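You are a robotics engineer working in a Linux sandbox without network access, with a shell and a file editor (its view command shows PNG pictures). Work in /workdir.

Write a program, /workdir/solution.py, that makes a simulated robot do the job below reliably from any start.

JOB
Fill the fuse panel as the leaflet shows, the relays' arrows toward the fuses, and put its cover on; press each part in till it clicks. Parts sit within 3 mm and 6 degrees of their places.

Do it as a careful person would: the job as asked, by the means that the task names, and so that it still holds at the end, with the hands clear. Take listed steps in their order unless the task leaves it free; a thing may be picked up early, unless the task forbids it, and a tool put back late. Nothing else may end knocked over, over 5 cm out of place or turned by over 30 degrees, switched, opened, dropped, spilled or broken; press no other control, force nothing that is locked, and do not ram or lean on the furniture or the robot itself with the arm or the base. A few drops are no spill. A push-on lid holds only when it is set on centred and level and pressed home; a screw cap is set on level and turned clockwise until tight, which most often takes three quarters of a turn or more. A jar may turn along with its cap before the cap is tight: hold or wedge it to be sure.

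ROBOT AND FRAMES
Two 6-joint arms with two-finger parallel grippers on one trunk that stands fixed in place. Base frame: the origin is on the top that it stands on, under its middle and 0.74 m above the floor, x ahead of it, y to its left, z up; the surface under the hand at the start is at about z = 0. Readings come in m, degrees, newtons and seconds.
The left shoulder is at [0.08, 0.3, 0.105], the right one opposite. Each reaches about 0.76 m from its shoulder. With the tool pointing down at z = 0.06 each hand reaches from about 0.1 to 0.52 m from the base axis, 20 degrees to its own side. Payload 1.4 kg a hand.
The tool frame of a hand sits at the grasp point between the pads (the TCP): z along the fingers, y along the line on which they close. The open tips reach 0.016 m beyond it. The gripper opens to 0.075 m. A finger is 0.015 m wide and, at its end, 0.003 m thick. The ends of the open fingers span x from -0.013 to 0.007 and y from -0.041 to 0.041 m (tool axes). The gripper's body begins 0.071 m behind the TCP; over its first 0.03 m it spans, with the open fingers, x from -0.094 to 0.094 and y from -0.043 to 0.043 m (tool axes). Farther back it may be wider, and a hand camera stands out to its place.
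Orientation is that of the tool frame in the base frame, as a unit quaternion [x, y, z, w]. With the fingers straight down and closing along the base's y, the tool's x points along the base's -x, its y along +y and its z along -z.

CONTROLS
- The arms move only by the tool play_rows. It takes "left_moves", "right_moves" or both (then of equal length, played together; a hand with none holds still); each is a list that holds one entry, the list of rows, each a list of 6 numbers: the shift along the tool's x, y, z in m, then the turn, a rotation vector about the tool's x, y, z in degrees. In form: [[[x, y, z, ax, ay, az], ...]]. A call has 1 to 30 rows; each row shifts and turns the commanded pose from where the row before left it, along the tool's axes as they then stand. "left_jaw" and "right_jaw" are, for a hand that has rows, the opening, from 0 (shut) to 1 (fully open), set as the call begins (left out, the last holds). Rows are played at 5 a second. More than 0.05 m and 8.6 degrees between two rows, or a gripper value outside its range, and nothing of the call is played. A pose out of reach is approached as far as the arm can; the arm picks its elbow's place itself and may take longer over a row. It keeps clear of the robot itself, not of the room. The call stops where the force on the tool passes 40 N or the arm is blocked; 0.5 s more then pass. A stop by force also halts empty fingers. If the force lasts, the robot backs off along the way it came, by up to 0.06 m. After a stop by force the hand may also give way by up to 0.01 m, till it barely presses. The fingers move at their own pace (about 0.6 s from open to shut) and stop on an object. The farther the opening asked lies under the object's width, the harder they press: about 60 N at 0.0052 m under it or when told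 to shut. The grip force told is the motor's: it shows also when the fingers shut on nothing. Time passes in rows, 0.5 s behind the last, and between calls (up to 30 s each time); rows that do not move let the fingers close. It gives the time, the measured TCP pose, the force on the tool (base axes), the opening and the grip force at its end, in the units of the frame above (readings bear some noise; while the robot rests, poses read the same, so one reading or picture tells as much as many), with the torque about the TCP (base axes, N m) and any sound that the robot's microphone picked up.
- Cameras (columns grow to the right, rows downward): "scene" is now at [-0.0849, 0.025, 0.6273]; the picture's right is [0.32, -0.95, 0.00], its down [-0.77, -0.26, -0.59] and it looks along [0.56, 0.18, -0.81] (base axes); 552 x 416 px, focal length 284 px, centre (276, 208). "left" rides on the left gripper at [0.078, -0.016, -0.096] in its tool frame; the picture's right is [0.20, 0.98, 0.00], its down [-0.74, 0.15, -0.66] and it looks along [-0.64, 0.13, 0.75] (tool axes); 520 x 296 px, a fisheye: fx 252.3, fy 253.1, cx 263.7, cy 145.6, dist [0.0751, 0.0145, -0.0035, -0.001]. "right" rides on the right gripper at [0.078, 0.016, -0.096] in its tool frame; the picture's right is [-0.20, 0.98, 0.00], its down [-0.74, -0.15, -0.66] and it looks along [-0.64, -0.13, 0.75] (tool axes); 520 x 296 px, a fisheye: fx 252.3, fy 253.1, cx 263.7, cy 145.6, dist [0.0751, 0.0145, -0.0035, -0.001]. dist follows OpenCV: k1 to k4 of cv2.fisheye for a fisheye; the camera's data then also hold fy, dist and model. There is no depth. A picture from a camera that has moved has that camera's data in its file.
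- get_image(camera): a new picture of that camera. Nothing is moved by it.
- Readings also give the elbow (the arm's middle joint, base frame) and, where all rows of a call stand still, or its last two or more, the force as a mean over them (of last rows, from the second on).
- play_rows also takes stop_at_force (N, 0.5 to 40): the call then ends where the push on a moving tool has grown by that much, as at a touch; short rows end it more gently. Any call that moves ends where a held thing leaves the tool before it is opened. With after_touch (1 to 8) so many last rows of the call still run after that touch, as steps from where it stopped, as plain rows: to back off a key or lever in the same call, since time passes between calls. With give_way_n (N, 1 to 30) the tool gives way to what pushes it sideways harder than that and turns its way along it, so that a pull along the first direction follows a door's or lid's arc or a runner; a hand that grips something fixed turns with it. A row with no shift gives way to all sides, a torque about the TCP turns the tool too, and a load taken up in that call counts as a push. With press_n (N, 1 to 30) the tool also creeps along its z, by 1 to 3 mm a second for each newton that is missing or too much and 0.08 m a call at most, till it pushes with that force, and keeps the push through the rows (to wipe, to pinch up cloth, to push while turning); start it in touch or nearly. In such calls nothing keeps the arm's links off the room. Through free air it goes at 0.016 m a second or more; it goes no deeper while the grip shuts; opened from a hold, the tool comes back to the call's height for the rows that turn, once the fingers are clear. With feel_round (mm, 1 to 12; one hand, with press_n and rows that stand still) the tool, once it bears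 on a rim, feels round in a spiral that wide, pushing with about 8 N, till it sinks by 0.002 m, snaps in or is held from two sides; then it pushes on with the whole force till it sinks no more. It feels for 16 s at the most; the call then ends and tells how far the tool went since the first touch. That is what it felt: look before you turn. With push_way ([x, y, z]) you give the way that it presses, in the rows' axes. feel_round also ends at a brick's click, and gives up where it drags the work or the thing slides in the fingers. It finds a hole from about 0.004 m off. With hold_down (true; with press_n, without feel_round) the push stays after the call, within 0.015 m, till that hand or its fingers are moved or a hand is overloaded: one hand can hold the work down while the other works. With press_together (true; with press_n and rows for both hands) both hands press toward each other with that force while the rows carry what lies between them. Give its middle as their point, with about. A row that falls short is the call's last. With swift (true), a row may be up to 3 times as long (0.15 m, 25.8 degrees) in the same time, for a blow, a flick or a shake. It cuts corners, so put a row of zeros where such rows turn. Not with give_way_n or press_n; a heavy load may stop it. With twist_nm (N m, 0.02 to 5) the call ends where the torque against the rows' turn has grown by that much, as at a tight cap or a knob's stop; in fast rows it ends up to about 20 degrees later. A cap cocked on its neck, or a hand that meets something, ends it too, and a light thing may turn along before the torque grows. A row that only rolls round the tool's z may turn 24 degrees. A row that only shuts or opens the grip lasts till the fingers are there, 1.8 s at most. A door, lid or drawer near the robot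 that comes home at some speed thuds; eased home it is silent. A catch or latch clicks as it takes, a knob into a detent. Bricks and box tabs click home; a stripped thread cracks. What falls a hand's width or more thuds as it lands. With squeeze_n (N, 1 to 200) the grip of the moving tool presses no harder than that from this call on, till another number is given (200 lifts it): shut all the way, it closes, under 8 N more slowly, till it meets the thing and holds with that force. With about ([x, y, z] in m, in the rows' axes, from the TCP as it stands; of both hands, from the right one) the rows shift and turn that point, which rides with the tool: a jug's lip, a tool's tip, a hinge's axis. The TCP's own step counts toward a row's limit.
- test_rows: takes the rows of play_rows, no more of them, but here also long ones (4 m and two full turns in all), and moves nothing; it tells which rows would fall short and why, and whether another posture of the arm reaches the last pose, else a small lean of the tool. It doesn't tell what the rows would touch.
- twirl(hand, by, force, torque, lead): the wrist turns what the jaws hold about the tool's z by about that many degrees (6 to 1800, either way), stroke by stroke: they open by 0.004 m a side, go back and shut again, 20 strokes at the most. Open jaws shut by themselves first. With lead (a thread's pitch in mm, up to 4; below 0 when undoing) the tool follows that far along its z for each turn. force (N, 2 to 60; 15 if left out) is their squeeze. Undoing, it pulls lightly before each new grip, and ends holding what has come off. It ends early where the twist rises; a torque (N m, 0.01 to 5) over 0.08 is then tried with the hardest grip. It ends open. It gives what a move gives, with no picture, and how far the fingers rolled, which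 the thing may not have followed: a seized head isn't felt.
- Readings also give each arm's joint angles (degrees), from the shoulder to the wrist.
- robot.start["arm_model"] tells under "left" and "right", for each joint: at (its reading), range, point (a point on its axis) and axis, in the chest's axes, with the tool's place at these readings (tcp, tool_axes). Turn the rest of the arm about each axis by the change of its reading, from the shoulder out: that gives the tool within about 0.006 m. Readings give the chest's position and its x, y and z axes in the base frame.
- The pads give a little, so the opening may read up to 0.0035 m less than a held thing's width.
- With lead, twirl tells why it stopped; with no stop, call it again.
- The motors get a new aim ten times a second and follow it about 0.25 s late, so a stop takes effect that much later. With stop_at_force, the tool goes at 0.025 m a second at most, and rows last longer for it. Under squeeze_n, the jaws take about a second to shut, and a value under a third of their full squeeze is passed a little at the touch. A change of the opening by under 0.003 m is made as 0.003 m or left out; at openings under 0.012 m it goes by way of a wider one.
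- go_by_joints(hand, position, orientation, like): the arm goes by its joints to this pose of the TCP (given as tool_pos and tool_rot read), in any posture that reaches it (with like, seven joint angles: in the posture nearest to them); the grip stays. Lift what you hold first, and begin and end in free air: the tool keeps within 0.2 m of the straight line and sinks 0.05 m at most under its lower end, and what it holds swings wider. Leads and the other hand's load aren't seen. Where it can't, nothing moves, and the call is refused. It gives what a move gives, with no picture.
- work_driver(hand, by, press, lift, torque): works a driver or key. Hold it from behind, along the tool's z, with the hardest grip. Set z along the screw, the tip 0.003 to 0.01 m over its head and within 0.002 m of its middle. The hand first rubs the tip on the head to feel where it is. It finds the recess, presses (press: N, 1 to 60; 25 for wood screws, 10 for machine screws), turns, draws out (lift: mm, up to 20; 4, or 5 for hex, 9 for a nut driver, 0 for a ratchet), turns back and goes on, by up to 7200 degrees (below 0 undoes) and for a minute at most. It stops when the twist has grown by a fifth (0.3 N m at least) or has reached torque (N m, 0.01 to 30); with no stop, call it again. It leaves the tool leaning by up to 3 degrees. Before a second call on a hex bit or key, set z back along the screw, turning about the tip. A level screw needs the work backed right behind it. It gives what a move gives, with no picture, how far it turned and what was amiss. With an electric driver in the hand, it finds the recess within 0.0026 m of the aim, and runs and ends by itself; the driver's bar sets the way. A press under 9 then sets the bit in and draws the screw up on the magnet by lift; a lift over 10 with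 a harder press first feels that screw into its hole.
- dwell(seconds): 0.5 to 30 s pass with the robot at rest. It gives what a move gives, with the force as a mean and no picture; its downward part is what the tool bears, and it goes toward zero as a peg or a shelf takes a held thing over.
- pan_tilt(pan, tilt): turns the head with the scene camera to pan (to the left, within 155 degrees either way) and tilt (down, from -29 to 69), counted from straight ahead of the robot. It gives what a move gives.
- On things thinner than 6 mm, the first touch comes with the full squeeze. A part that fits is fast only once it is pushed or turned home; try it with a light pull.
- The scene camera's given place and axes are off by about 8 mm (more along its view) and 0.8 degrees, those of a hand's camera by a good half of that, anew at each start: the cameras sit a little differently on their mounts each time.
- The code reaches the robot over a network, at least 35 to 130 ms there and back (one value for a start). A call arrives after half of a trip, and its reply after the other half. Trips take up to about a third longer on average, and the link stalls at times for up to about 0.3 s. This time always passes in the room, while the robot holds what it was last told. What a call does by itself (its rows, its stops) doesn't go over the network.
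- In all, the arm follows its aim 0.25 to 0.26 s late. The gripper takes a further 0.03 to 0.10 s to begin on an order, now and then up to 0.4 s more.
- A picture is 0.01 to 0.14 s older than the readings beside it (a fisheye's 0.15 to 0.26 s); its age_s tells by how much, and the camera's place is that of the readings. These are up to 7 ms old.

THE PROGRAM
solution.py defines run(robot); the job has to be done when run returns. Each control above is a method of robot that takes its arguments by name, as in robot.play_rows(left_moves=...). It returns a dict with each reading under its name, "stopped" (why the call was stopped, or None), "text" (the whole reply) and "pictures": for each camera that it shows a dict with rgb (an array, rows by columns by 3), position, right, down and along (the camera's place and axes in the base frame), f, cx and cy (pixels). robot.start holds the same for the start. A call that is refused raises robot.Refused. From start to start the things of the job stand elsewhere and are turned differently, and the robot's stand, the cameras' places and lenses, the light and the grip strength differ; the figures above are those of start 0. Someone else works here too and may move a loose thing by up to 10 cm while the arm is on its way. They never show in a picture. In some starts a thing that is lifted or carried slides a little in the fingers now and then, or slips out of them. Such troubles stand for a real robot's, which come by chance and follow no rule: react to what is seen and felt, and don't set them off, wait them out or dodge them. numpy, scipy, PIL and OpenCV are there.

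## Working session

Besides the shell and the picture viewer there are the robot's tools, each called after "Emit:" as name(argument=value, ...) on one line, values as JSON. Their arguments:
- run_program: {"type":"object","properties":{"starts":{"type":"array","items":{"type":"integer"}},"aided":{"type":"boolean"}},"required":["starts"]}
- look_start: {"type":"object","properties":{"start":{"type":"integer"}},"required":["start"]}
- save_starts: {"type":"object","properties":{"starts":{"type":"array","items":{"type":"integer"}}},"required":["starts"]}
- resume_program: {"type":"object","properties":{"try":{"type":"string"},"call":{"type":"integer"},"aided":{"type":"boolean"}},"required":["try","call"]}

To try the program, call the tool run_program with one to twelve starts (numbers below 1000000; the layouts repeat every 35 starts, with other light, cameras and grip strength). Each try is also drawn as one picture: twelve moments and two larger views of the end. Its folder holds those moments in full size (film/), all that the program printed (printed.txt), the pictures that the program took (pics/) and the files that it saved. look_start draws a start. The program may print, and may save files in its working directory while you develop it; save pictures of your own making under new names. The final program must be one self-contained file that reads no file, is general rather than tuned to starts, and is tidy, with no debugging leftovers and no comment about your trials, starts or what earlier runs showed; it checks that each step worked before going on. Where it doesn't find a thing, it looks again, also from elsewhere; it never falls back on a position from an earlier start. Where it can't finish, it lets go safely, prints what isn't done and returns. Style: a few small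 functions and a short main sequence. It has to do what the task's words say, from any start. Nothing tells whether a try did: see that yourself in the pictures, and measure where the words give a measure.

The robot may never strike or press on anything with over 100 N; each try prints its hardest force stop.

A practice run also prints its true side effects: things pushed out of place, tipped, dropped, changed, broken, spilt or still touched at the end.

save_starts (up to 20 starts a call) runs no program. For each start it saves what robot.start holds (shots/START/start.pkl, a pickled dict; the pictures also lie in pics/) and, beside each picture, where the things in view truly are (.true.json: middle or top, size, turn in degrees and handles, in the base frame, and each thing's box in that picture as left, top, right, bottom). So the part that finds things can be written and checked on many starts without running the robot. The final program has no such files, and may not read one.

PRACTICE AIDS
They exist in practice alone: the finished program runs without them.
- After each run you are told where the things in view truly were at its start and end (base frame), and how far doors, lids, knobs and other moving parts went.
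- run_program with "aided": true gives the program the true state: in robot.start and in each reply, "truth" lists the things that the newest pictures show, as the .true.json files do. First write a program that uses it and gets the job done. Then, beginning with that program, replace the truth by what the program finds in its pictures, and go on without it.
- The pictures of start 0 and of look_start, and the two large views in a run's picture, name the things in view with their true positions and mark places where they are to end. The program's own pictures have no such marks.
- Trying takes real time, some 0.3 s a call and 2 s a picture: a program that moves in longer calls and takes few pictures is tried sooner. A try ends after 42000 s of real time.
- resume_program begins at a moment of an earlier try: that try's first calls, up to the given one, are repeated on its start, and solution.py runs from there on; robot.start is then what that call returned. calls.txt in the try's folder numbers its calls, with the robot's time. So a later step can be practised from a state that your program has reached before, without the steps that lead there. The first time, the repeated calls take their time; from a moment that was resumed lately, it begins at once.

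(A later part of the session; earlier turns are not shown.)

```bash
cd /workdir && cat src/80_job.py
```

```text
# ---------------------------------------------------------------- handling parts

def arrive(room, arm, tool, opening=None, hover=None, margin=0):
    """Go to a pose from which the tool can move straight on to the given one, give or take a margin; tell whether there was a way."""
    hover = behind(tool, APPROACH) if hover is None else hover
    with contextlib.suppress(OutOfReach):
        onward = np.r_[arm.line(tool, 15 * MM, hover), arm.solve(pose(margin * np.array([X, Y, -X, -Y])) @ tool)[0]]
        if any(room.reach(arm, arm.solve(hover)[0], opening, wanted * MM, onward) for wanted in (25, 10)):
            arm.anchor()
            return True
    return False


def squared(load):
    """The frame of a held thing once the pads have centred it and turned it square to them."""
    axis = closing_axis(inv(load.frame))
    middle = (load.shape.length / 2 if axis == 2 else 0.012) * Z
    normal = load.frame[:3, axis]
    axes = Rotation.align_vectors([np.sign(normal[1]) * Y], [normal])[0].as_matrix() @ load.frame[:3, :3]
    return pose(place(load.frame, [middle])[0] * [1, 0, 1], axes) @ pose(-middle)


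def clasp(arm, thing, hold):
    """Shut the fingers on a thing, and check by their opening that they have it."""
    arm.grip(0)
    if not -5 * MM < arm.opening - hold.width < 3 * MM and (closing_axis(hold.frame) < 2 or arm.opening < 15 * MM):
        log('missed', arm.opening * 1000, hold.width * 1000); snap(f'miss{_N[0]}', arm)  #DEV
        arm.grip(hold.opening)
        raise Trouble(f'the {arm.name} hand missed the {thing.kind} part')
    arm.load, arm.width = Thing(thing.kind, inv(arm.tool) @ thing.frame), arm.opening
    arm.load.frame = squared(arm.load)


def release(arm, slack):
    arm.load = None
    arm.grip(arm.opening + slack)


def check_load(arm):
    if arm.opening < 0.6 * arm.width:
        raise Trouble(f'the {arm.load.kind} part slipped from the {arm.name} hand')


def come_at(room, thing, plans):
    """Bring a hand before a thing, by the first of the plans that there is a way for; gives that plan."""
    failed = []
    for arm, hold in plans:
        if len(failed) < 24 and not any(arm is one and angle_between(hold.frame, frame) < 12 * DEG for one, frame in failed):
            room.park(room.other(arm))
            if arrive(room, arm, thing.frame @ hold.frame, hold.opening, margin=7 * MM):
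                return arm, hold
            failed.append((arm, hold.frame))
    raise Trouble(f'no hand can get at the {thing.kind} part')


def confirm(room, arm, thing):
    """Correct a resting thing's place by the camera of the hand that is about to touch it."""
    evidence = [room.observe(arm, thing)]
    thing.frame = locate(evidence, thing, (3.5, 3.5, 1.2, 0, 0, 4))
    thing.likeness = likeness(evidence, thing)
    shot('pre', evidence[0], thing)  #DEV
    if thing.likeness < 0.5:
        raise Trouble(f'the {thing.kind} part is not where it was')


def rocking(before, force):
    """Rows of an upward force that grows from one value to another while a small sideways force goes round."""
    return 1.5 * turn(Z, np.arange(8) * 60 * DEG) @ X * (np.arange(8) < 6)[:, None] + np.outer(np.interp(range(8), (0, 3), (before, force)), Z)


def draw_out(arm):
    """Raise the held part by a pure upward force, lest its blades bind in their slits."""
    level, tip = arm.tool[2, 3] + 13 * MM, place(arm.load.frame, [arm.load.shape.length * Z])[0]
    for force in (3, 3, 4, 5, 7, 10, 14, 18, 23, 28):
        arm.anchor()
        arm.lean(pose(np.outer(np.linspace(1, 3, 8), Z) * MM) @ arm.tool, tip, rocking(2, force))
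        log('draw', force, (arm.tool[2, 3] - level) * 1000, np.array(arm.reply[arm.name + '_wrist_force']))  #DEV
        if arm.tool[2, 3] > level:
            return arm.anchor()
    arm.anchor()
    kind = arm.load.kind
    release(arm, 9 * MM)
    raise Trouble(f'the {kind} part is stuck')


def pick(room, thing, plans):
    """Take a thing from where it rests; gives the arm that has it."""
    arm, hold = come_at(room, thing, plans)
    confirm(room, arm, thing)
    log('pre', thing.kind, arm.name, closing_axis(hold.frame), 'tilt', int(np.arccos(-(thing.frame @ hold.frame)[2, 2].clip(-1, 1)) / DEG), 'open', hold.opening * 1000, 'q', thing.likeness, 'cost', hold.cost)  #DEV
    tool = thing.frame @ hold.frame
    arm.settle(behind(tool, min(2 * thing.shape.half[0], 0.026) + 4 * MM))
    # A flat fuse is safest to take with the fingertips brushing the table.
    arm.move(pose(-(thing.shape is FUSE) * min(1.5 + room.setbacks_at(thing.middle), 4) * MM * Z) @ tool, 4 * MM)
    log('down', (arm.tool - tool)[:3, 3] * 1000)  #DEV
    if arm.tool[2, 3] - tool[2, 3] > 5 * MM or norm(arm.tool[:3, 3] - tool[:3, 3]) > 9 * MM:
        raise Trouble(f'the {arm.name} hand met something on its way to the {thing.kind} part')
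    clasp(arm, thing, hold)
    if thing.shape is not COVER and thing.frame[2, 2] < -0.8:
        draw_out(arm)
    room.loose.remove(thing)
    arm.back_off(APPROACH * unit(Z - tool[:3, 2]))
    check_load(arm)
    return arm


def drag(room, thing):
    """Draw a cramped part into the open with shut fingertips on its top; tell whether there was a way to."""
    for arm, tool, shift in plan_drag(room, thing)[:12]:
        room.park(room.other(arm))
        if arrive(room, arm, tool, 0, margin=7 * MM):
            spot = thing.middle
            confirm(room, arm, thing)
            tool = pose((thing.middle - spot) * [1, 1, 0]) @ tool
            arm.settle(pose(7 * MM * Z) @ tool)
            shares = np.linspace(-0.3, 1.05, 24)
            arm.lean(pose(np.outer(shares.clip(0, 1), shift) + np.outer(np.interp(shares, (-0.3, -0.1), (5, -2)), Z) * MM) @ tool,
                     TIP * Z, np.outer(ramp(shares, -0.2, -0.05), unit(shift) - 3 * Z))
            log('dragged', arm.name, 'tilt', int(np.arccos(-tool[2, 2]) / DEG), shift * 1000, (arm.tool - tool)[:3, 3] * 1000)  #DEV
            arm.anchor()
            arm.back_off(APPROACH * unit(Z - tool[:3, 2]))
            room.setbacks.append(spot)
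            thing.frame = pose(0.7 * shift) @ thing.frame
            return True
    return False


def set_down(room, arm, tool):
    """Lower the held thing to the table, let go and draw back."""
    arm.move(tool, 5 * MM)
    check_load(arm)
    room.loose.append(Thing(arm.load.kind, arm.tool @ arm.load.frame))
    room.lost = room.loose[-1].middle
    log('laid', room.loose[-1].middle * 1000)  #DEV
    release(arm, 14 * MM)
    arm.back_off(-APPROACH * tool[:3, 2])


def lay_down(room, arm, giver):
    """Lay the held part flat on free table."""
    room.park(room.other(arm))
    for tool in plan_lay(room, arm, giver)[:6]:
        if arrive(room, arm, tool):
            return set_down(room, arm, tool)
    raise Trouble('there is no free place to lay a part down')


def read_head(evidence, thing):
    """Turn a relay's frame to its arrow, and tell its kind by whether its print is lighter or darker than its head."""
    view, frames = evidence.view, thing.frame @ spin(Z, np.arange(4) * 90 * DEG)
    heads = np.log(5 + np.array([view.flatten(view.rgb, frame, (11 * MM, 11 * MM), 0.5 * MM) for frame in frames]).clip(0))
    redness = (heads[..., 0] - heads[..., 1])[:, 29:38, 18:27].mean((1, 2))
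    log('head', redness - np.median(redness)) if redness.max() - np.median(redness) < 0.25 else 0  #DEV
    if redness.max() - np.median(redness) < 0.1:
        return False
    thing.frame, bands = frames[redness.argmax()], heads[redness.argmax(), :, 4:-4, 1].mean(1)
    contrast = bands[8:15].mean() - (bands[:3].mean() + bands[20:23].mean()) / 2
    log('print', contrast, thing.kind)  #DEV
    if -0.03 < contrast < 0.1:
        return False
    thing.kind = 'grey' if contrast > 0 else 'white'
    return True


def sight_part(room, arm, thing, shift, pivot):
    """Correct a part's pose by a hand's camera. It may be off by shifts (mm) and turns (degrees): along and about
    the line on which the fingers close, across the line of sight, and along the line of sight."""
    evidence = Evidence(room.look(arm))
    closing = arm.tool[:3, 1]
    across = unit(np.cross(closing, thing.middle - evidence.eye))
    thing.frame = locate([evidence], thing, np.r_[shift, pivot], np.c_[closing, across, np.cross(closing, across)])
    thing.likeness = likeness([evidence], thing)
    shot('part', evidence, thing)  #DEV
    return evidence


def sight_load(room, arm):
    """Measure anew how a thing sits in the hand."""
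    check_load(arm)
    thing = Thing(arm.load.kind, arm.tool @ arm.load.frame)
    sight_part(room, arm, thing, (0.4, 3, 0.6), (0.9, 0.4, 0.4))
    log('load', untwist(inv(arm.load.frame) @ inv(arm.tool) @ thing.frame) / np.repeat([MM, DEG], 3), round(thing.likeness, 2))  #DEV
    arm.load.frame = inv(arm.tool) @ thing.frame


def offer(room, giver, holds):
    """Bring the held part to where the other hand can take it with one of these holds; gives that hold, or None."""
    room.park(room.other(giver))
    for hold in itertools.islice(passes(giver.load.shape, inv(squared(giver.load)), holds), 8):
        if any(room.reach(giver, q) for q in plan_meeting(room, giver, hold)[:4]):
            return hold
    return None


def hand_over(room, giver, row):
    """Let the other hand take the held part by its head. Gives the socket that it can be set into then, or None."""
    taker = room.other(giver)
    for _ in range(4):
        hold = offer(room, giver, head_holds(room, taker, row, giver.load.kind))
        if hold is None:
            log('no offer', giver.load.frame[2, :3])  #DEV
            return None
        sight_load(room, giver)
        expected = giver.tool @ giver.load.frame
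        thing = Thing(giver.load.kind, expected)
        if not arrive(room, taker, thing.frame @ hold.frame, hold.opening):
            continue
        evidence = sight_part(room, taker, thing, (6, 6, 1.3), (0.6, 2, 1.2))
        seen = thing.frame
        log('offered', untwist(inv(expected) @ thing.frame) / np.repeat([MM, DEG], 3), round(thing.likeness, 2), 'lean', int(np.arccos(hold.frame[2, 2].clip(-1, 1)) / DEG), thing.middle * 1000)  #DEV
        if thing.likeness < 0.68 or thing.shape is RELAY and not read_head(evidence, thing):
            continue
        # The arms never agree exactly about a place, so only the arrow's side is news to the giver.
        giver.load = Thing(thing.kind, giver.load.frame @ inv(seen) @ thing.frame)
        at_hand = [one for one in head_holds(room, taker, row, thing.kind) if angle_between(taker.tool, thing.frame @ one.frame) < 25 * DEG]
        hold = next(passes(thing.shape, inv(squared(giver.load)), at_hand), None)
        if hold:
            break
    else:
        return None
    taker.settle(behind(thing.frame @ hold.frame, 15 * MM))
    sight_part(room, taker, thing, (1.5, 1.5, 0.5), (0.5, 1.5, 1))
    taker.move(thing.frame @ hold.frame, 4 * MM)
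    clasp(taker, thing, hold)
    release(giver, 16 * MM)
    giver.back_off(-0.05 * giver.tool[:3, 2])
    room.park(giver)
    return hold.socket


def seen_offset(room, arm, view):
    """The correction that takes poses at the panel to where this arm, as it stands, has to reckon them."""
    tool, eye, offset = arm.tool, view.frame, np.eye(4)
    corners = place(room.panel @ pose(LABELS), grid((-4, 4), (-10, 10), [0]) * MM) - eye[:3, 3]
    screens = view.screens + [box for thing in room.things() for box in thing.boxes]
    screens += [box.at(tool) for box in arm.load.boxes[arm.load.shape is COVER:]] if arm.load else []
    clear = np.all([entry(box, eye[:3, 3], corners).min(-1) > 1 for box in screens], 0)
    for reach, least in ((8 * MM, 0.66), (2 * MM, 0.75)):
        found, spots = read_labels(view, offset @ room.panel, reach, least)
        if not clear[found].any():
            break
        points, spots = place(room.panel, LABELS[found[clear[found]]]), spots[clear[found]]

        def misses(steps):
            errors = view.pixels(place(tool @ twist(steps) @ inv(tool), points)) - spots
            return np.concatenate([errors.reshape(len(steps), -1) / 0.4, steps / np.repeat([3 * MM, 0.6 * DEG], 3)], 1)

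        step = fit(misses, np.zeros(6), np.full(6, 1e-5), 10)
        offset = tool @ twist(step) @ inv(tool)
        log('labels', found[clear[found]], 'rms', np.sqrt((misses(step[None])[0, :-6] ** 2).mean()).round(2) * 0.4, step / np.repeat([MM, DEG], 3)) if reach < 3 * MM else 0  #DEV
    return offset


def seen_miss(room, arm, seat):
    """How far the end of the held thing is from its seat, in the seat's axes, and the arm's offset."""
    offset, end = seen_offset(room, arm, room.look(arm)), pose(arm.load.shape.length * Z)
    return (inv(offset @ seat @ end) @ arm.tool @ arm.load.frame @ end)[:3, 3], offset


def along_row(shape):
    """The axes of a part that lie along its row of sockets and across it."""
    return (X, Y) if shape is FUSE else (Y, X)


def gauge(room, arm, seat):
    """Touch the panel beside the pocket with the blades, to learn how far the held part is from the camera. Gives the arm's offset."""
    shape, grip = arm.load.shape, inv(arm.load.frame)
    top, tip = 2 * shape.half[2] - shape.length - POCKET_DEPTH, place(arm.load.frame, [shape.length * Z])[0]
    asides = np.outer([13] if shape is RELAY else [10.5, -10.5], X) * MM
    aside = asides[room.gap(arm, arm.solve(seat @ pose(asides + top * Z) @ grip)[0], loaded=False).argmax()]
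    arm.move(seat @ pose(aside + (top - 8 * MM) * Z) @ grip, 5 * MM)
    arm.lean(seat @ pose(aside + np.outer(top + np.array([-5, -2, 1, 3, 4, 4]) * MM, Z)) @ grip, tip, np.outer([0, 0, 1, 2, 3, 3], -Z))
    miss, offset = seen_miss(room, arm, seat)
    ray = unit(tip - arm.eye[:3, 3])
    shift = np.clip((top - miss[2]) / (ray @ arm.load.frame[:3, 2]), -8 * MM, 8 * MM)
    log('gauge', miss * 1000, 'shift', shift * 1000)  #DEV
    arm.load.frame = pose(shift * ray) @ arm.load.frame
    return offset


def engage(room, arm, seat):
    """Rub the blades lightly over the pocket's floor till they drop into their slits. Gives the tool pose for the seat, or None."""
    offset = gauge(room, arm, seat)
    shape, grip = arm.load.shape, inv(arm.load.frame)
    floor, tip = 2 * shape.half[2] - shape.length, place(arm.load.frame, [shape.length * Z])[0]
    (along, across), phase = along_row(shape), np.linspace(-0.2, 1.12, 30)
    stroke, drift = np.sin(np.outer((4, 2), np.pi * phase.clip(0, 1)))
    shifts = (np.outer(2.5 * stroke, along) + np.outer(1.2 * drift, across) + np.outer(np.interp(phase, (-0.2, 0), (-7, 1.5)), Z)) * MM
    forces = np.outer(3 * stroke, along) + np.outer(np.interp(phase, (-0.08, 0, 1, 1.05), (0, 2.5, 2.5, 7)), Z)
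    for aside in np.array([0, 2, -2, 0.7]) * MM:
        spot = seat @ pose(aside * across + floor * Z)
        above = offset @ spot @ pose(-13 * MM * Z) @ grip
        arm.follow(np.r_[arm.line(pose((above - arm.tool)[2, 3] * Z) @ arm.tool, 4 * MM), arm.solve(np.array([above] * 2))[0]])
        arm.anchor()
        offset = seen_miss(room, arm, seat)[1]
        arm.settle(offset @ spot @ pose(-9 * MM * Z) @ grip)
        arm.lean(offset @ spot @ pose(shifts) @ grip, tip, forces @ seat[:3, :3].T)
        miss = seen_miss(room, arm, seat)[0]
        log('rub', aside * 1000, miss * 1000)  #DEV
        if miss[2] > floor + 3 * MM:
            return offset @ seat @ pose(miss * [0.7, 0.7, 0]) @ grip
    return None


def press(arm, home, point, forces):
    """Push a point of the tool straight down, harder and harder, until it clicks; then stop pushing."""
    for before, force in zip((6,) + forces, forces):
        clicked = arm.lean(home, point, rocking(-before, -force))
        if clicked:
            break
    log('pressed', clicked, force, 'F', arm.reply[arm.name + '_wrist_force'][2], arm.robot.t); z0 = arm.tool[2, 3]  #DEV
    if not arm.anchor():
        arm.send([arm.read] * 3)
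    log('eased', (arm.tool[2, 3] - z0) * 1000, np.array(arm.reply[arm.name + '_wrist_force']))  #DEV
    return clicked


def insert(room, arm, socket):
    """Set the held part into its socket and press it till it clicks; tell whether it is home."""
    hold = Hold(inv(arm.load.frame), arm.opening, arm.opening)
    seat, spare = way_in(room, arm, socket, hold, 2.5 * MM)
    if spare < 0 or not arrive(room, arm, seat @ hold.frame, hover=pose(42 * MM * Z) @ seat @ hold.frame):
        log('no way in', spare)  #DEV
        return False
    for _ in range(2):
        sight_load(room, arm)
        home = engage(room, arm, seat)
        if home is not None and press(arm, home, place(arm.load.frame, [arm.load.shape.length * Z])[0], (12, 18, 23, 27, 31, 35)):
            log('home', seen_miss(room, arm, seat)[0] * 1000)  #DEV
            release(arm, 9 * MM)
            arm.back_off(0.035 * Z)
            if not arm.clicked():
                room.lost = seat[:3, 3]
                raise Trouble(f'the {socket.kind} part came out of its socket again')
            room.seated[socket] = Thing(socket.kind, seat)
            thing = Thing(socket.kind, seat); v = room.look(arm); off = seen_offset(room, arm, v); thing.frame = off @ seat; ev = Evidence(v, [b.at(off) for t in room.things() if t.frame is not seat for b in t.boxes]); thing.frame = locate([ev], thing, (0.5, 0.5, 4, 0, 0, 0)); log('check', (inv(off @ seat) @ thing.frame)[:3, 3] * 1000, likeness([ev], thing)); shot('seat', ev, thing)  #DEV
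            return True
        log('stuck', seen_miss(room, arm, seat)[0] * 1000)  #DEV
        draw_out(arm)
        arm.move(pose(42 * MM * Z) @ seat @ inv(arm.load.frame), 6 * MM)
        arm.anchor()
    return False


def recover(room):
    """After a mishap: draw the hands back, lay down what they still hold, and forget what they have lost."""
    for arm in room.arms:
        if arm.load:
            arm.grip(0)
            if arm.opening < 4 * MM:
                room.lost, arm.load = arm.tool[:3, 3], None
        if room.gap(arm, arm.q[None])[0] < 15 * MM:
            arm.back_off(-APPROACH * arm.tool[:3, 2])
    for arm in room.arms:
        if arm.load and arm.load.shape is COVER:
            shift_cover(room, arm)
        elif arm.load:
            lay_down(room, arm, arm)


def fill(room, row):
    """One try at bringing a part to a socket of a row. It may end with the part laid down where it is easier to take."""
    kinds = [socket.kind for socket in row if socket not in room.seated]
    parts = [thing for thing in room.loose if family(thing.kind) in map(family, kinds)]
    if not parts:
        return search(room, kinds[0], room.lost)
    thing = min(parts, key=lambda one: room.setbacks_at(one.middle) + norm(one.middle - room.lost))
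    room.lost, setbacks = thing.middle, room.setbacks_at(thing.middle)
    if setbacks % 4 == 3:
        # What fails so often may not be a part at all.
        room.loose.remove(thing)
        room.setbacks.append(thing.middle)
        return search(room, thing.kind, thing.middle)
    thing = inspect(room, thing)
    log('inspected', thing and (thing.kind, thing.middle * 1000, thing.frame[2, :3], round(float(thing.likeness), 2)), room.robot.t)  #DEV
    if thing is None:
        raise Trouble('a part is not where it was')
    if setbacks % 4 == 1 and thing.likeness > 0.75 and thing.middle[2] < 22 * MM and drag(room, thing):
        return
    thing.kind = thing.kind if thing.kind in kinds else kinds[0]
    takers = {arm: head_holds(room, arm, row, thing.kind) for arm in room.arms}
    giver = pick(room, thing, plan_pick(room, thing, takers))
    socket = hand_over(room, giver, row)
    arm = room.other(giver) if socket else giver
    if not (socket and insert(room, arm, socket)):
        setter = max(room.arms, key=lambda one: sum(np.exp(-hold.cost) for hold in head_holds(room, one, row, arm.load.kind)))
        lay_down(room, arm, room.other(setter))
```

```bash
cd /workdir && cat src/10_geom.py src/20_cam.py src/30_panel.py src/35_parts.py
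```

```text
"""Fill the fuse panel as the leaflet shows and put its cover on."""
import contextlib
import itertools
import re
from dataclasses import dataclass

import cv2
import numpy as np
from scipy.spatial.transform import Rotation

MM = 0.001
DEG = np.pi / 180
X, Y, Z = np.eye(3)
STEP_UNITS = np.repeat([MM, DEG], 3)


class Trouble(Exception):
    """A step did not work out; the message says which."""


class OutOfReach(Trouble):
    """An arm cannot take a posture."""


class Stopped(Trouble):
    """The robot has stopped a move."""


# ---------------------------------------------------------------- poses and boxes

def turn(axis, angle):
    """Rotation matrices about a fixed unit axis."""
    k = np.cross(np.eye(3), axis)
    angle = np.asarray(angle, float)[..., None, None]
    return np.eye(3) + np.sin(angle) * k + (1 - np.cos(angle)) * (k @ k)


def pose(position=(0, 0, 0), axes=np.eye(3)):
    position, axes = np.asarray(position, float), np.asarray(axes, float)
    out = np.zeros(np.broadcast_shapes(position.shape[:-1], axes.shape[:-2]) + (4, 4))
    out[..., :3, :3], out[..., :3, 3], out[..., 3, 3] = axes, position, 1
    return out


def spin(axis, angle):
    return pose(axes=turn(axis, angle))


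def twist(step):
    """The pose of a shift and a rotation vector, given as six numbers."""
    step = np.asarray(step, float)
    axes = Rotation.from_rotvec(step[..., 3:].reshape(-1, 3)).as_matrix()
    return pose(step[..., :3], axes.reshape(step.shape[:-1] + (3, 3)))


def untwist(frame):
    turns = Rotation.from_matrix(frame[..., :3, :3].reshape(-1, 3, 3)).as_rotvec()
    return np.concatenate([frame[..., :3, 3], turns.reshape(frame.shape[:-2] + (3,))], -1)


def inv(frame):
    axes = np.swapaxes(frame[..., :3, :3], -1, -2)
    return pose(-(axes @ frame[..., :3, 3:])[..., 0], axes)


def place(frame, points):
    """Points (n, 3) given in one or many frames, as seen from outside."""
    return np.asarray(points, float) @ np.swapaxes(frame[..., :3, :3], -1, -2) + frame[..., None, :3, 3]


def norm(vectors):
    return np.linalg.norm(vectors, axis=-1)


def unit(vectors):
    vectors = np.asarray(vectors, float)
    return vectors / (norm(vectors)[..., None] + 1e-12)


def wrap(angle):
    return (angle + np.pi) % (2 * np.pi) - np.pi


def heading(vector):
    return np.arctan2(vector[..., 1], vector[..., 0])


def angle_between(first, second):
    return np.arccos(np.clip(((first[:3, :3] * second[:3, :3]).sum() - 1) / 2, -1, 1))


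def grid(*ranges):
    return np.stack(np.meshgrid(*ranges, indexing='ij'), -1).reshape(-1, len(ranges)).astype(float)


@dataclass
class Box:
    frame: np.ndarray
    half: np.ndarray

    @staticmethod
    def spanning(xs, ys, zs):
        """The box between these limits, given in millimetres."""
        limits = np.array([xs, ys, zs], float) * MM
        return Box(pose(limits.mean(1)), np.ptp(limits, axis=1) / 2)

    def at(self, frame):
        return Box(frame @ self.frame, self.half)

    def corners(self):
        return place(self.frame, grid(*[(-1, 1)] * 3) * self.half)

    def distance(self, points):
        out = np.abs((points - self.frame[:3, 3]) @ self.frame[:3, :3]) - self.half
        return norm(np.maximum(out, 0)) + np.minimum(out.max(-1), 0)


def fit(residuals, guess, steps, rounds=6):
    """Gauss-Newton; residuals maps many parameter vectors at once to rows of errors."""
    guess = np.array(guess, float)
    for _ in range(rounds):
        errors = residuals(guess + np.r_[[np.zeros(len(guess))], np.diag(steps)])
        weight = (1 + (errors[0] / 2) ** 2) ** -0.5
        slopes = (errors[1:] - errors[0]).T * weight[:, None]
        guess -= np.linalg.lstsq(slopes, errors[0] * weight, rcond=None)[0] * steps
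    return guess


# ---------------------------------------------------------------- pictures

class View:
    """A picture together with the best known pose of its camera."""

    def __init__(self, picture, frame=None):
        self.rgb = np.asarray(picture['rgb'], np.uint8)
        self.focal = np.array([picture['f'], picture.get('fy', picture['f'])])
        self.centre = np.array([picture['cx'], picture['cy']])
        self.dist = picture.get('dist')
        if frame is None:
            axes = np.array([picture['right'], picture['down'], picture['along']]).T
            frame = pose(picture['position'], Rotation.from_matrix(axes).as_matrix())
        self.frame = frame

    def stretch(self, angle):
        return 1 + angle ** 2 * np.polyval(self.dist[::-1], angle ** 2)

    def project(self, local):
        if self.dist is None:
            return local[..., :2] / np.maximum(local[..., 2:], 1e-3) * self.focal + self.centre
        radius = norm(local[..., :2])[..., None] + 1e-12
        angle = np.minimum(np.arctan2(radius, local[..., 2:]), 1.5)
        return local[..., :2] / radius * angle * self.stretch(angle) * self.focal + self.centre

    def pixels(self, points):
        return self.project((points - self.frame[:3, 3]) @ self.frame[:3, :3])

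    def rays(self, pixels):
        flat = (np.asarray(pixels, float) - self.centre) / self.focal
        depth = np.ones(flat.shape[:-1] + (1,))
        if self.dist is not None:
            angle = bent = norm(flat)[..., None] + 1e-12
            for _ in range(10):
                angle = bent / self.stretch(angle)
            flat, depth = flat / bent * np.sin(angle), np.cos(angle)
        return unit(np.concatenate([flat, depth], -1)) @ self.frame[:3, :3].T

    def on_level(self, pixels, height):
        rays = self.rays(pixels)
        return self.frame[:3, 3] + rays * (height - self.frame[2, 3]) / np.minimum(rays[..., 2:], -1e-3)

    def shows(self, pixels, margin=0):
        return ((pixels >= margin) & (pixels <= np.array(self.rgb.shape[1::-1]) - 1 - margin)).all(-1)

    def flatten(self, image, frame, half, step):
        """The plane z = 0 of a frame as a map: rows run along its x, columns along its y."""
        xs, ys = (np.arange(-round(h / step), round(h / step) + 1) * step for h in half)
        spots = self.pixels(place(frame, grid(xs, ys, [0]))).reshape(len(xs), len(ys), 2)
        return cv2.remap(np.float32(image), spots.astype(np.float32), None, cv2.INTER_CUBIC)


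def peak(scores):
    """The best score of a match and its offset from the middle, in fractions of cells."""
    cell = np.array(np.unravel_index(scores.argmax(), scores.shape))
    if (cell == 0).any() or (cell == np.array(scores.shape) - 1).any():
        return 0, np.zeros(2)
    i, j = cell
    fine = [(a - c) / (2 * (a - 2 * b + c) - 1e-9) for a, b, c in (scores[i - 1:i + 2, j], scores[i, j - 1:j + 2])]
    return scores[i, j], cell + fine - (np.array(scores.shape) - 1) / 2


# ---------------------------------------------------------------- the panel

PANEL_TOP = 40 * MM
# The leaflet's rows in the order of its steps, each from left to right.
RELAY_ROW = ['grey', 'white', 'grey', 'grey', 'white']
FUSE_ROWS = [['red', 'green', 'yellow', 'blue', 'orange', 'green'],
             ['yellow', 'blue', 'red', 'yellow', 'orange', 'green']]
RATING = {'grey': 40, 'white': 20, 'yellow': 20, 'green': 30, 'orange': 40, 'red': 50, 'blue': 60}
LABEL_STEP = 0.25 * MM


@dataclass(eq=False)
class Socket:
    kind: str
    mouth: np.ndarray


# The panel's frame lies on its top amid the middle row, with x toward the relays and y to the left.
SOCKETS = [Socket(kind, np.array([x, pitch * ((len(row) - 1) / 2 - i), 0]) * MM)
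           for row, x, pitch in zip([RELAY_ROW] + FUSE_ROWS, (52, 0, -52), (42, 30, 30))
           for i, kind in enumerate(row)]
ROWS = [SOCKETS[:5], SOCKETS[5:11], SOCKETS[11:]]
RIM = Socket('cover', -4.6 * MM * X)
LABELS = np.array([socket.mouth - 23 * MM * X for socket in SOCKETS])


def label_print(rating):
    """The rating as it is printed before a socket, in the layout of View.flatten."""
    sheet = np.zeros((49, 105), np.float32)
    for sign, (left, right) in zip(f'{rating}A', ((12, 35), (37, 60), (62, 93))):
        glyph = cv2.putText(np.zeros((240, 240), np.uint8), sign, (40, 200), cv2.FONT_HERSHEY_SIMPLEX, 7, 255, 36)
        x, y, width, height = cv2.boundingRect(glyph)
        sheet[8:41, left:right] = cv2.resize(glyph[y:y + height, x:x + width], (right - left, 33), interpolation=cv2.INTER_AREA)
    return cv2.GaussianBlur(sheet, (0, 0), 2.2)[::-1, ::-1].copy()


PRINTS = [label_print(RATING[socket.kind]) for socket in SOCKETS]


def match_labels(view, frame, reach, scales=(1,)):
    """Search the plane around a frame for the pattern of all labels; gives score, frame and scale."""
    half, cells = np.add(reach, 140), 2 * np.array(reach) + 1
    light = view.flatten(view.rgb[..., :2].mean(-1), frame, half * MM, MM)
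    light += np.float32(3) * np.sin(np.arange(light.shape[1], dtype=np.float32) * 2)
    votes = {}
    for socket, sheet in zip(SOCKETS, PRINTS):
        if RATING[socket.kind] not in votes:
            sheet = cv2.GaussianBlur(np.pad(sheet, 4), (0, 0), 3)[::4, ::4].copy()
            scores = np.pad(cv2.matchTemplate(light, sheet, cv2.TM_CCOEFF_NORMED), (np.array([sheet.shape] * 2).T - 1) // 2)
            votes[RATING[socket.kind]] = cv2.blur(cv2.dilate(np.maximum(scores - 0.3, 0), np.ones((5, 5))), (3, 3))
    best = (-1, frame, 1)
    for yaw, scale in itertools.product(np.arange(-12, 13, 1.5) * DEG, scales):
        corners = np.round(scale * LABELS @ turn(Z, -yaw) / MM).astype(int)[:, :2] + 140
        total = sum(votes[RATING[socket.kind]][i:i + cells[0], j:j + cells[1]] for socket, (i, j) in zip(SOCKETS, corners))
        score, shift = peak(total)
        if score > best[0]:
            best = (score, frame @ pose([*shift * MM, 0], turn(Z, yaw)), scale)
    return best


def read_labels(view, panel, reach, least):
    """The labels that are recognised near their expected places, and their pixels."""
    light, found, spots = view.rgb[..., :2].mean(-1), [], []
    for i, (label, sheet) in enumerate(zip(LABELS, PRINTS)):
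        frame = panel @ pose(label)
        if view.shows(view.pixels(place(frame, grid((-5, 5), (-11, 11), [0]) * MM))).all():
            patch = view.flatten(light, frame, np.array(sheet.shape) // 2 * LABEL_STEP + reach, LABEL_STEP)
            score, shift = peak(cv2.matchTemplate(patch, sheet, cv2.TM_CCOEFF_NORMED))
            if score > least:
                found.append(i)
                spots.append(view.pixels(place(frame, [[*shift * LABEL_STEP, 0]]))[0])
    return np.array(found, int), np.array(spots)


def fit_labels(view, panel):
    """Correct the view's pose by the labels; gives how many of them agree with it."""
    for reach, least in ((8 * MM, 0.66), (4 * MM, 0.7), (2 * MM, 0.8)):
        found, spots = read_labels(view, panel, reach, least)
        if len(found) < 4:
            return 0
        points, start = place(panel, LABELS[found]), view.frame

        def misses(steps):
            errors = view.project(place(inv(start @ twist(steps)), points)) - spots
            return np.concatenate([errors.reshape(len(steps), -1) / 0.2, steps / np.repeat([6 * MM, 2 * DEG], 3)], 1)

        view.frame = start @ twist(fit(misses, np.zeros(6), np.full(6, 1e-5), 10))
    good = found[norm(view.pixels(points) - spots) < 0.6]
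    return len(good) if len(good) >= max(5, 0.7 * len(found)) and np.ptp(LABELS[good, 0]) > 0 else 0


def sight_panel(view, panel, rough):
    """Place a view by the panel's labels, and tell whether that worked. A rough pose is searched more widely."""
    guesses = [view.frame]
    if rough:
        _, seen, scale = match_labels(view, panel, (60, 60), np.arange(0.82, 1.19, 0.04))
        local = inv(seen) @ view.frame
        guesses += [panel @ pose(local[:3, 3] / scale + row * 52 * MM * X, local[:3, :3]) for row in (0, -1, 1)]
    best, most = view.frame, 8 if rough else 0
    for view.frame in guesses:
        count = fit_labels(view, panel)
        if count > most:
            best, most = view.frame, count
    view.frame = best
    return best is not guesses[0]


# ---------------------------------------------------------------- the parts and how they look

TABLE_TONE = np.array([1.085, 1, 0.83])
TONES = {'red': (1.17, 0.24, 0.22), 'orange': (1.39, 0.7, 0.24), 'yellow': (1.4, 1.17, 0.22),
         'green': (0.27, 0.91, 0.48), 'blue': (0.26, 0.54, 1.13)}


class Shape:
    """Boxes, the first of them the body, with points on their edges and on the body's faces."""

    def __init__(self, boxes):
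        self.boxes = boxes
        self.half = boxes[0].half
        self.length = max(box.corners()[:, 2].max() for box in boxes)
        self.hull = np.concatenate([place(box.frame, grid(*[np.linspace(-h, h, 2 + int(h / 0.016)) for h in box.half])) for box in boxes])
        edges, faces = [], []
        for box, (i, j, k), (u, v) in itertools.product(boxes, ((0, 1, 2), (1, 2, 0), (2, 0, 1)), grid((-1, 1), (-1, 1))):
            along, first, second = np.eye(3)[[i, j, k]] * [[1], [u], [v]]
            count = min(round(box.half[i] / (1.8 * MM)), 12)
            for share in (np.arange(count) + 0.5) / max(count, 1) * 2 - 1:
                spot = box.frame[:3, 3] + (share * along + first + second) * box.half
                edges.append((spot, along, first, second, [box is boxes[0]] * 3))
            if box is boxes[0]:
                faces += [(box.frame[:3, 3] + (side * along + 0.6 * (first + second)) * box.half, side * along) for side in (-1, 1)]
        self.edges, self.faces = np.swapaxes(np.array(edges, float), 0, 1), np.swapaxes(np.array(faces), 0, 1)


# A part's frame lies in the middle of its head, with z toward the blades. A relay's arrow points along x.
FUSE = Shape([Box.spanning((-4.45, 4.45), (-14.6, 14.6), (0, 21.6))]
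             + [Box.spanning((-0.4, 0.4), (y - 4, y + 4), (21.6, 34.3)) for y in (-8.1, 8.1)])
RELAY = Shape([Box.spanning((-13.85, 13.85), (-13.85, 13.85), (0, 26)), Box.spanning((-9.4, -8.6), (-3.2, 3.2), (26, 38))]
              + [Box.spanning((x - 3.2, x + 3.2), (y - 0.4, y + 0.4), (26, 38)) for x, y in ((0, -9), (0, 9), (8, 0))])
# Points of a relay's arrow, for each of the four ways that it may point.
ARROWS = place(spin(Z, np.arange(4) * 90 * DEG), np.array([[6, 0, 0], [4.5, -1.5, 0], [4.5, 1.5, 0], [8, 0, 0]]) * MM).reshape(-1, 3)
COVER = Shape([Box.spanning((-84.7, 84.7), (-109.7, 109.7), (24.5, 54.7)), Box.spanning((-5.5, 5.5), (-29.5, 29.5), (0, 23))])
SHAPES = {**dict.fromkeys(TONES, FUSE), **dict.fromkeys(RELAY_ROW, RELAY), 'cover': COVER,
          'fuse tray': Shape([Box.spanning((-60, 60), (-95.5, 95.5), (0, 18))]),
          'relay tray': Shape([Box.spanning((-21.5, 21.5), (-125, 125), (0, 18))])}
HEAD_UP = spin(Y, np.pi)


@dataclass(eq=False)
class Thing:
    kind: str
    frame: np.ndarray
    likeness: float = 0
    score: float = 0

    @property
    def shape(self):
        return SHAPES[self.kind]

    @property
    def boxes(self):
        return [box.at(self.frame) for box in self.shape.boxes]

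    @property
    def middle(self):
        return self.boxes[0].frame[:3, 3]


def entry(box, origins, rays):
    """How far each ray runs before it enters the box, in units of its own length; infinite if it misses."""
    starts, steps = (origins - box.frame[:3, 3]) @ box.frame[:3, :3], rays @ box.frame[:3, :3] + 1e-12
    near = ((-np.sign(steps) * box.half - starts) / steps).max(-1)
    far = ((np.sign(steps) * box.half - starts) / steps).min(-1)
    return np.where((far > near) & (near > 0), near, np.inf)


def sample(image, pixels):
    flat = pixels.reshape(-1, pixels.shape[-2], 2).astype(np.float32)
    return cv2.remap(image, flat, None, cv2.INTER_LINEAR).reshape(pixels.shape[:-1] + image.shape[2:])


def ramp(values, low, high):
    return np.clip((values - low) / (high - low), 0, 1)


def table_colour(view):
    """The colour of the bare table in a view, or None if too little of it shows."""
    pixels = view.pixels(grid(np.arange(0, 0.55, 0.008), np.arange(-0.6, 0.6, 0.008), [0]))
    colours = np.float32(sample(view.rgb, pixels[None])[0])
    red, green, blue = np.log(colours + 1).T
    colours = colours[(np.abs(red - green - 0.13) < 0.11) & (np.abs(blue - green + 0.26) < 0.13) & (green > 4) & (red < 5.5)]
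    return np.median(colours[colours[:, 1] >= np.median(colours[:, 1])], 0) if len(colours) > 60 else None


def depth_map(view, boxes):
    """For each pixel, how far away the nearest of these boxes is."""
    height, width = view.rgb.shape[:2]
    eye, rays = view.frame[:3, 3], view.rays(grid(range(0, height, 2), range(0, width, 2))[:, ::-1] + 0.5)
    depth = np.full(len(rays), 9, np.float32)
    for box in boxes:
        middle = box.frame[:3, 3] - eye
        spare = middle @ middle - box.half @ box.half
        near = rays @ middle > (np.sqrt(spare) if spare > 0 else -9)
        depth[near] = np.minimum(depth[near], entry(box, eye, rays[near]))
    return depth.reshape(height // 2, -1).repeat(2, 0).repeat(2, 1)


class Evidence:
    """What a view tells about things: its edges, its colours, and what hides them."""

    def __init__(self, view, screens=()):
        self.view, self.eye = view, view.frame[:3, 3]
        tones = np.log(cv2.GaussianBlur(np.float32(view.rgb), (0, 0), 0.7) + 15)
        dx, dy = (cv2.Sobel(tones, cv2.CV_32F, *order, scale=1 / 8) for order in ((1, 0), (0, 1)))
        dx, dy = (np.dstack([d.mean(-1), 2 * (d - d.mean(-1, keepdims=True))]) for d in (dx, dy))
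        self.slopes = np.dstack([(dx * dx - dy * dy).sum(-1), 2 * (dx * dy).sum(-1)])
        known = depth_map(view, screens)
        self.depth = np.minimum(known, cv2.erode(depth_map(view, view.screens), np.ones((5, 5))))
        tones = cv2.GaussianBlur(np.float32(view.rgb / view.table * TABLE_TONE), (0, 0), 0.8)
        light = tones.mean(-1)
        chroma = (tones - light[..., None]) / (np.minimum(light, 1)[..., None] + 0.03)
        hues = {name: unit(tone - np.mean(tone)) for name, tone in {**TONES, 'table': TABLE_TONE}.items()}
        shares = {name: chroma @ np.float32(hue) for name, hue in hues.items()}
        warmth, strongest = shares.pop('table') / np.maximum(light, 1), np.max(list(shares.values()), 0)
        maps = {name: ramp(share - max(hues[name] @ TABLE_TONE, 0), 0.11, 0.26) * (share == strongest) for name, share in shares.items()}
        plain = (1 - ramp(warmth, 0.08, 0.14)) * (1 - sum(maps.values()))
        pale = plain * np.where(cv2.erode(known, np.ones((7, 7))) < 9, ramp(light, 0.55, 0.75), ramp(light, 0.1, 0.25))
        maps.update(bare=1 - plain - sum(maps.values()), plain=plain, pale=pale, light=light / 2)
        self.maps = {name: np.uint8(255 * values.clip(0, 1)) for name, values in maps.items()}
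        self.maps.update(dict.fromkeys(RELAY_ROW, self.maps['pale']))

    def read(self, name, pixels):
        return sample(self.maps.get(name, self.maps['plain']), pixels) / np.float32(255)

    def in_sight(self, points):
        pixels = self.view.pixels(points)
        return pixels, sample(self.depth, pixels.round()) > norm(points - self.eye) - 2 * MM

    def support(self, thing, frames):
        """For each frame: how well the edges and colours in sight are met, and how much of the thing shows."""
        spots, along, first, second, body = thing.shape.edges
        eyes, body = place(inv(frames), [self.eye]), body[:, 0] > 0
        facing = [((eyes - spots) * side).sum(-1) > 0 for side in (first, second)]
        outline = facing[0] ^ facing[1]
        weights = np.where(outline, 1, 0.5 * facing[0] * body)
        weights[:, ~body] *= np.isinf(entry(thing.shape.boxes[0], spots[~body], eyes - spots[~body]))
        pixels, seen = self.in_sight(place(frames, spots))
        run = self.view.pixels(place(frames, spots + along * MM)) - pixels
        weights *= seen * np.minimum(norm(run), 2) / 2
        (u, v), slopes = np.moveaxis(unit(run), -1, 0), sample(self.slopes, pixels)
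        strength = np.sqrt(np.maximum(slopes[..., 0] * (v * v - u * u) - slopes[..., 1] * 2 * u * v, 0))
        met = strength / (strength + 0.05) + 0.5 * np.minimum(strength, 0.5)
        outward = np.where(facing[0], 2.5, -2.5)[..., None] * np.stack([-v, u], -1) * (np.cross(first, second) * along).sum(-1)[:, None]
        inside, outside = (self.read(thing.kind, pixels + side * outward) for side in (-1, 1))
        met += 0.4 * np.where(body, outline * (inside - outside), outline * (self.read('plain', pixels) - 0.5))
        spots, outward = thing.shape.faces
        pixels, seen = self.in_sight(place(frames, spots))
        share = seen * np.maximum((unit(eyes - spots) * outward).sum(-1), 0)
        likeness = (self.read(thing.kind, pixels) * share).sum(-1) / (share.sum(-1) + 0.1)
        total = ((met + 0.3 * (likeness[:, None] - 0.5)) * weights).sum(-1)
        if thing.shape is RELAY:
            pixels, seen = self.in_sight(place(frames, ARROWS))
            total += 2 * (seen * self.read('red', pixels)).reshape(-1, 4, 4).sum(-1).max(-1) * (eyes[:, 0, 2] < 0)
        return total, weights.sum(-1)


def agreement(evidence, thing, frames):
    """How well the thing in each of these frames explains the views."""
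    met, weight = np.sum([one.support(thing, frames) for one in evidence], 0)
    return met - 0.5 * weight


def likeness(evidence, thing):
    """About 1 where the thing is plainly seen in its frame, and under a half where it is not."""
    met, weight = np.sum([one.support(thing, thing.frame[None]) for one in evidence], 0)
    return met[0] / (weight[0] + 2)


def displaced(thing, frame, steps, axes):
    """The frames that a thing takes by steps (mm and degrees) along and about axes through its middle."""
    middle = pose(thing.shape.boxes[0].frame[:3, 3], frame[:3, :3].T @ axes)
    return frame @ middle @ twist(steps * STEP_UNITS) @ inv(middle)


def refine(evidence, thing, frame, spread, axes=np.eye(3), rounds=12, count=120, start=None):
    """The best frame near the given one, and its score. The spread is in mm and degrees, along and about the axes.
    With a start, given in units of the spread, only its close surroundings are searched."""
    random, free = np.random.default_rng(0), np.flatnonzero(spread)
    mean, cloud = np.zeros(len(free)), np.eye(len(free))
    if start is not None:
        mean, cloud = start[free], np.diag(np.minimum(1.5 / np.take(spread, free), 1) ** 2)
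    for _ in range(rounds):
        draws = mean + random.normal(0, 1, (count, len(free))) @ np.linalg.cholesky(cloud).T
        frames = displaced(thing, frame, draws @ np.diag(spread)[free], axes)
        scores = agreement(evidence, thing, frames) - 0.25 * (draws ** 2).sum(1)
        elite = draws[np.argsort(-scores)[:count // 10]]
        cloud = 0.25 * cloud + 0.75 * (elite - mean).T @ (elite - mean) / len(elite) + 1e-6 * np.eye(len(free))
        mean = elite.mean(0)
    return frames[scores.argmax()], scores.max()


def locate(evidence, thing, spread, axes=np.eye(3)):
    """The best frame within a wide spread around a thing's own, refined from the best of many trials."""
    draws, fits = np.random.default_rng(0).normal(0, 1.25, (4000, 6)) * np.where(np.array(spread) > 2, 1, 0), []
    frames = displaced(thing, thing.frame, draws * spread, axes)
    scores = np.concatenate([agreement(evidence, thing, some) for some in np.split(frames, 4)]) - 0.25 * (draws ** 2).sum(1)
    for _ in range(4):
        best = scores.argmax()
        fits.append(refine(evidence, thing, thing.frame, spread, axes, start=draws[best]))
        scores -= 9 * (norm(frames[:, :3, 3] - frames[best, :3, 3]) < 2.5 * MM)
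    return max(fits, key=lambda found: found[1])[0]
```

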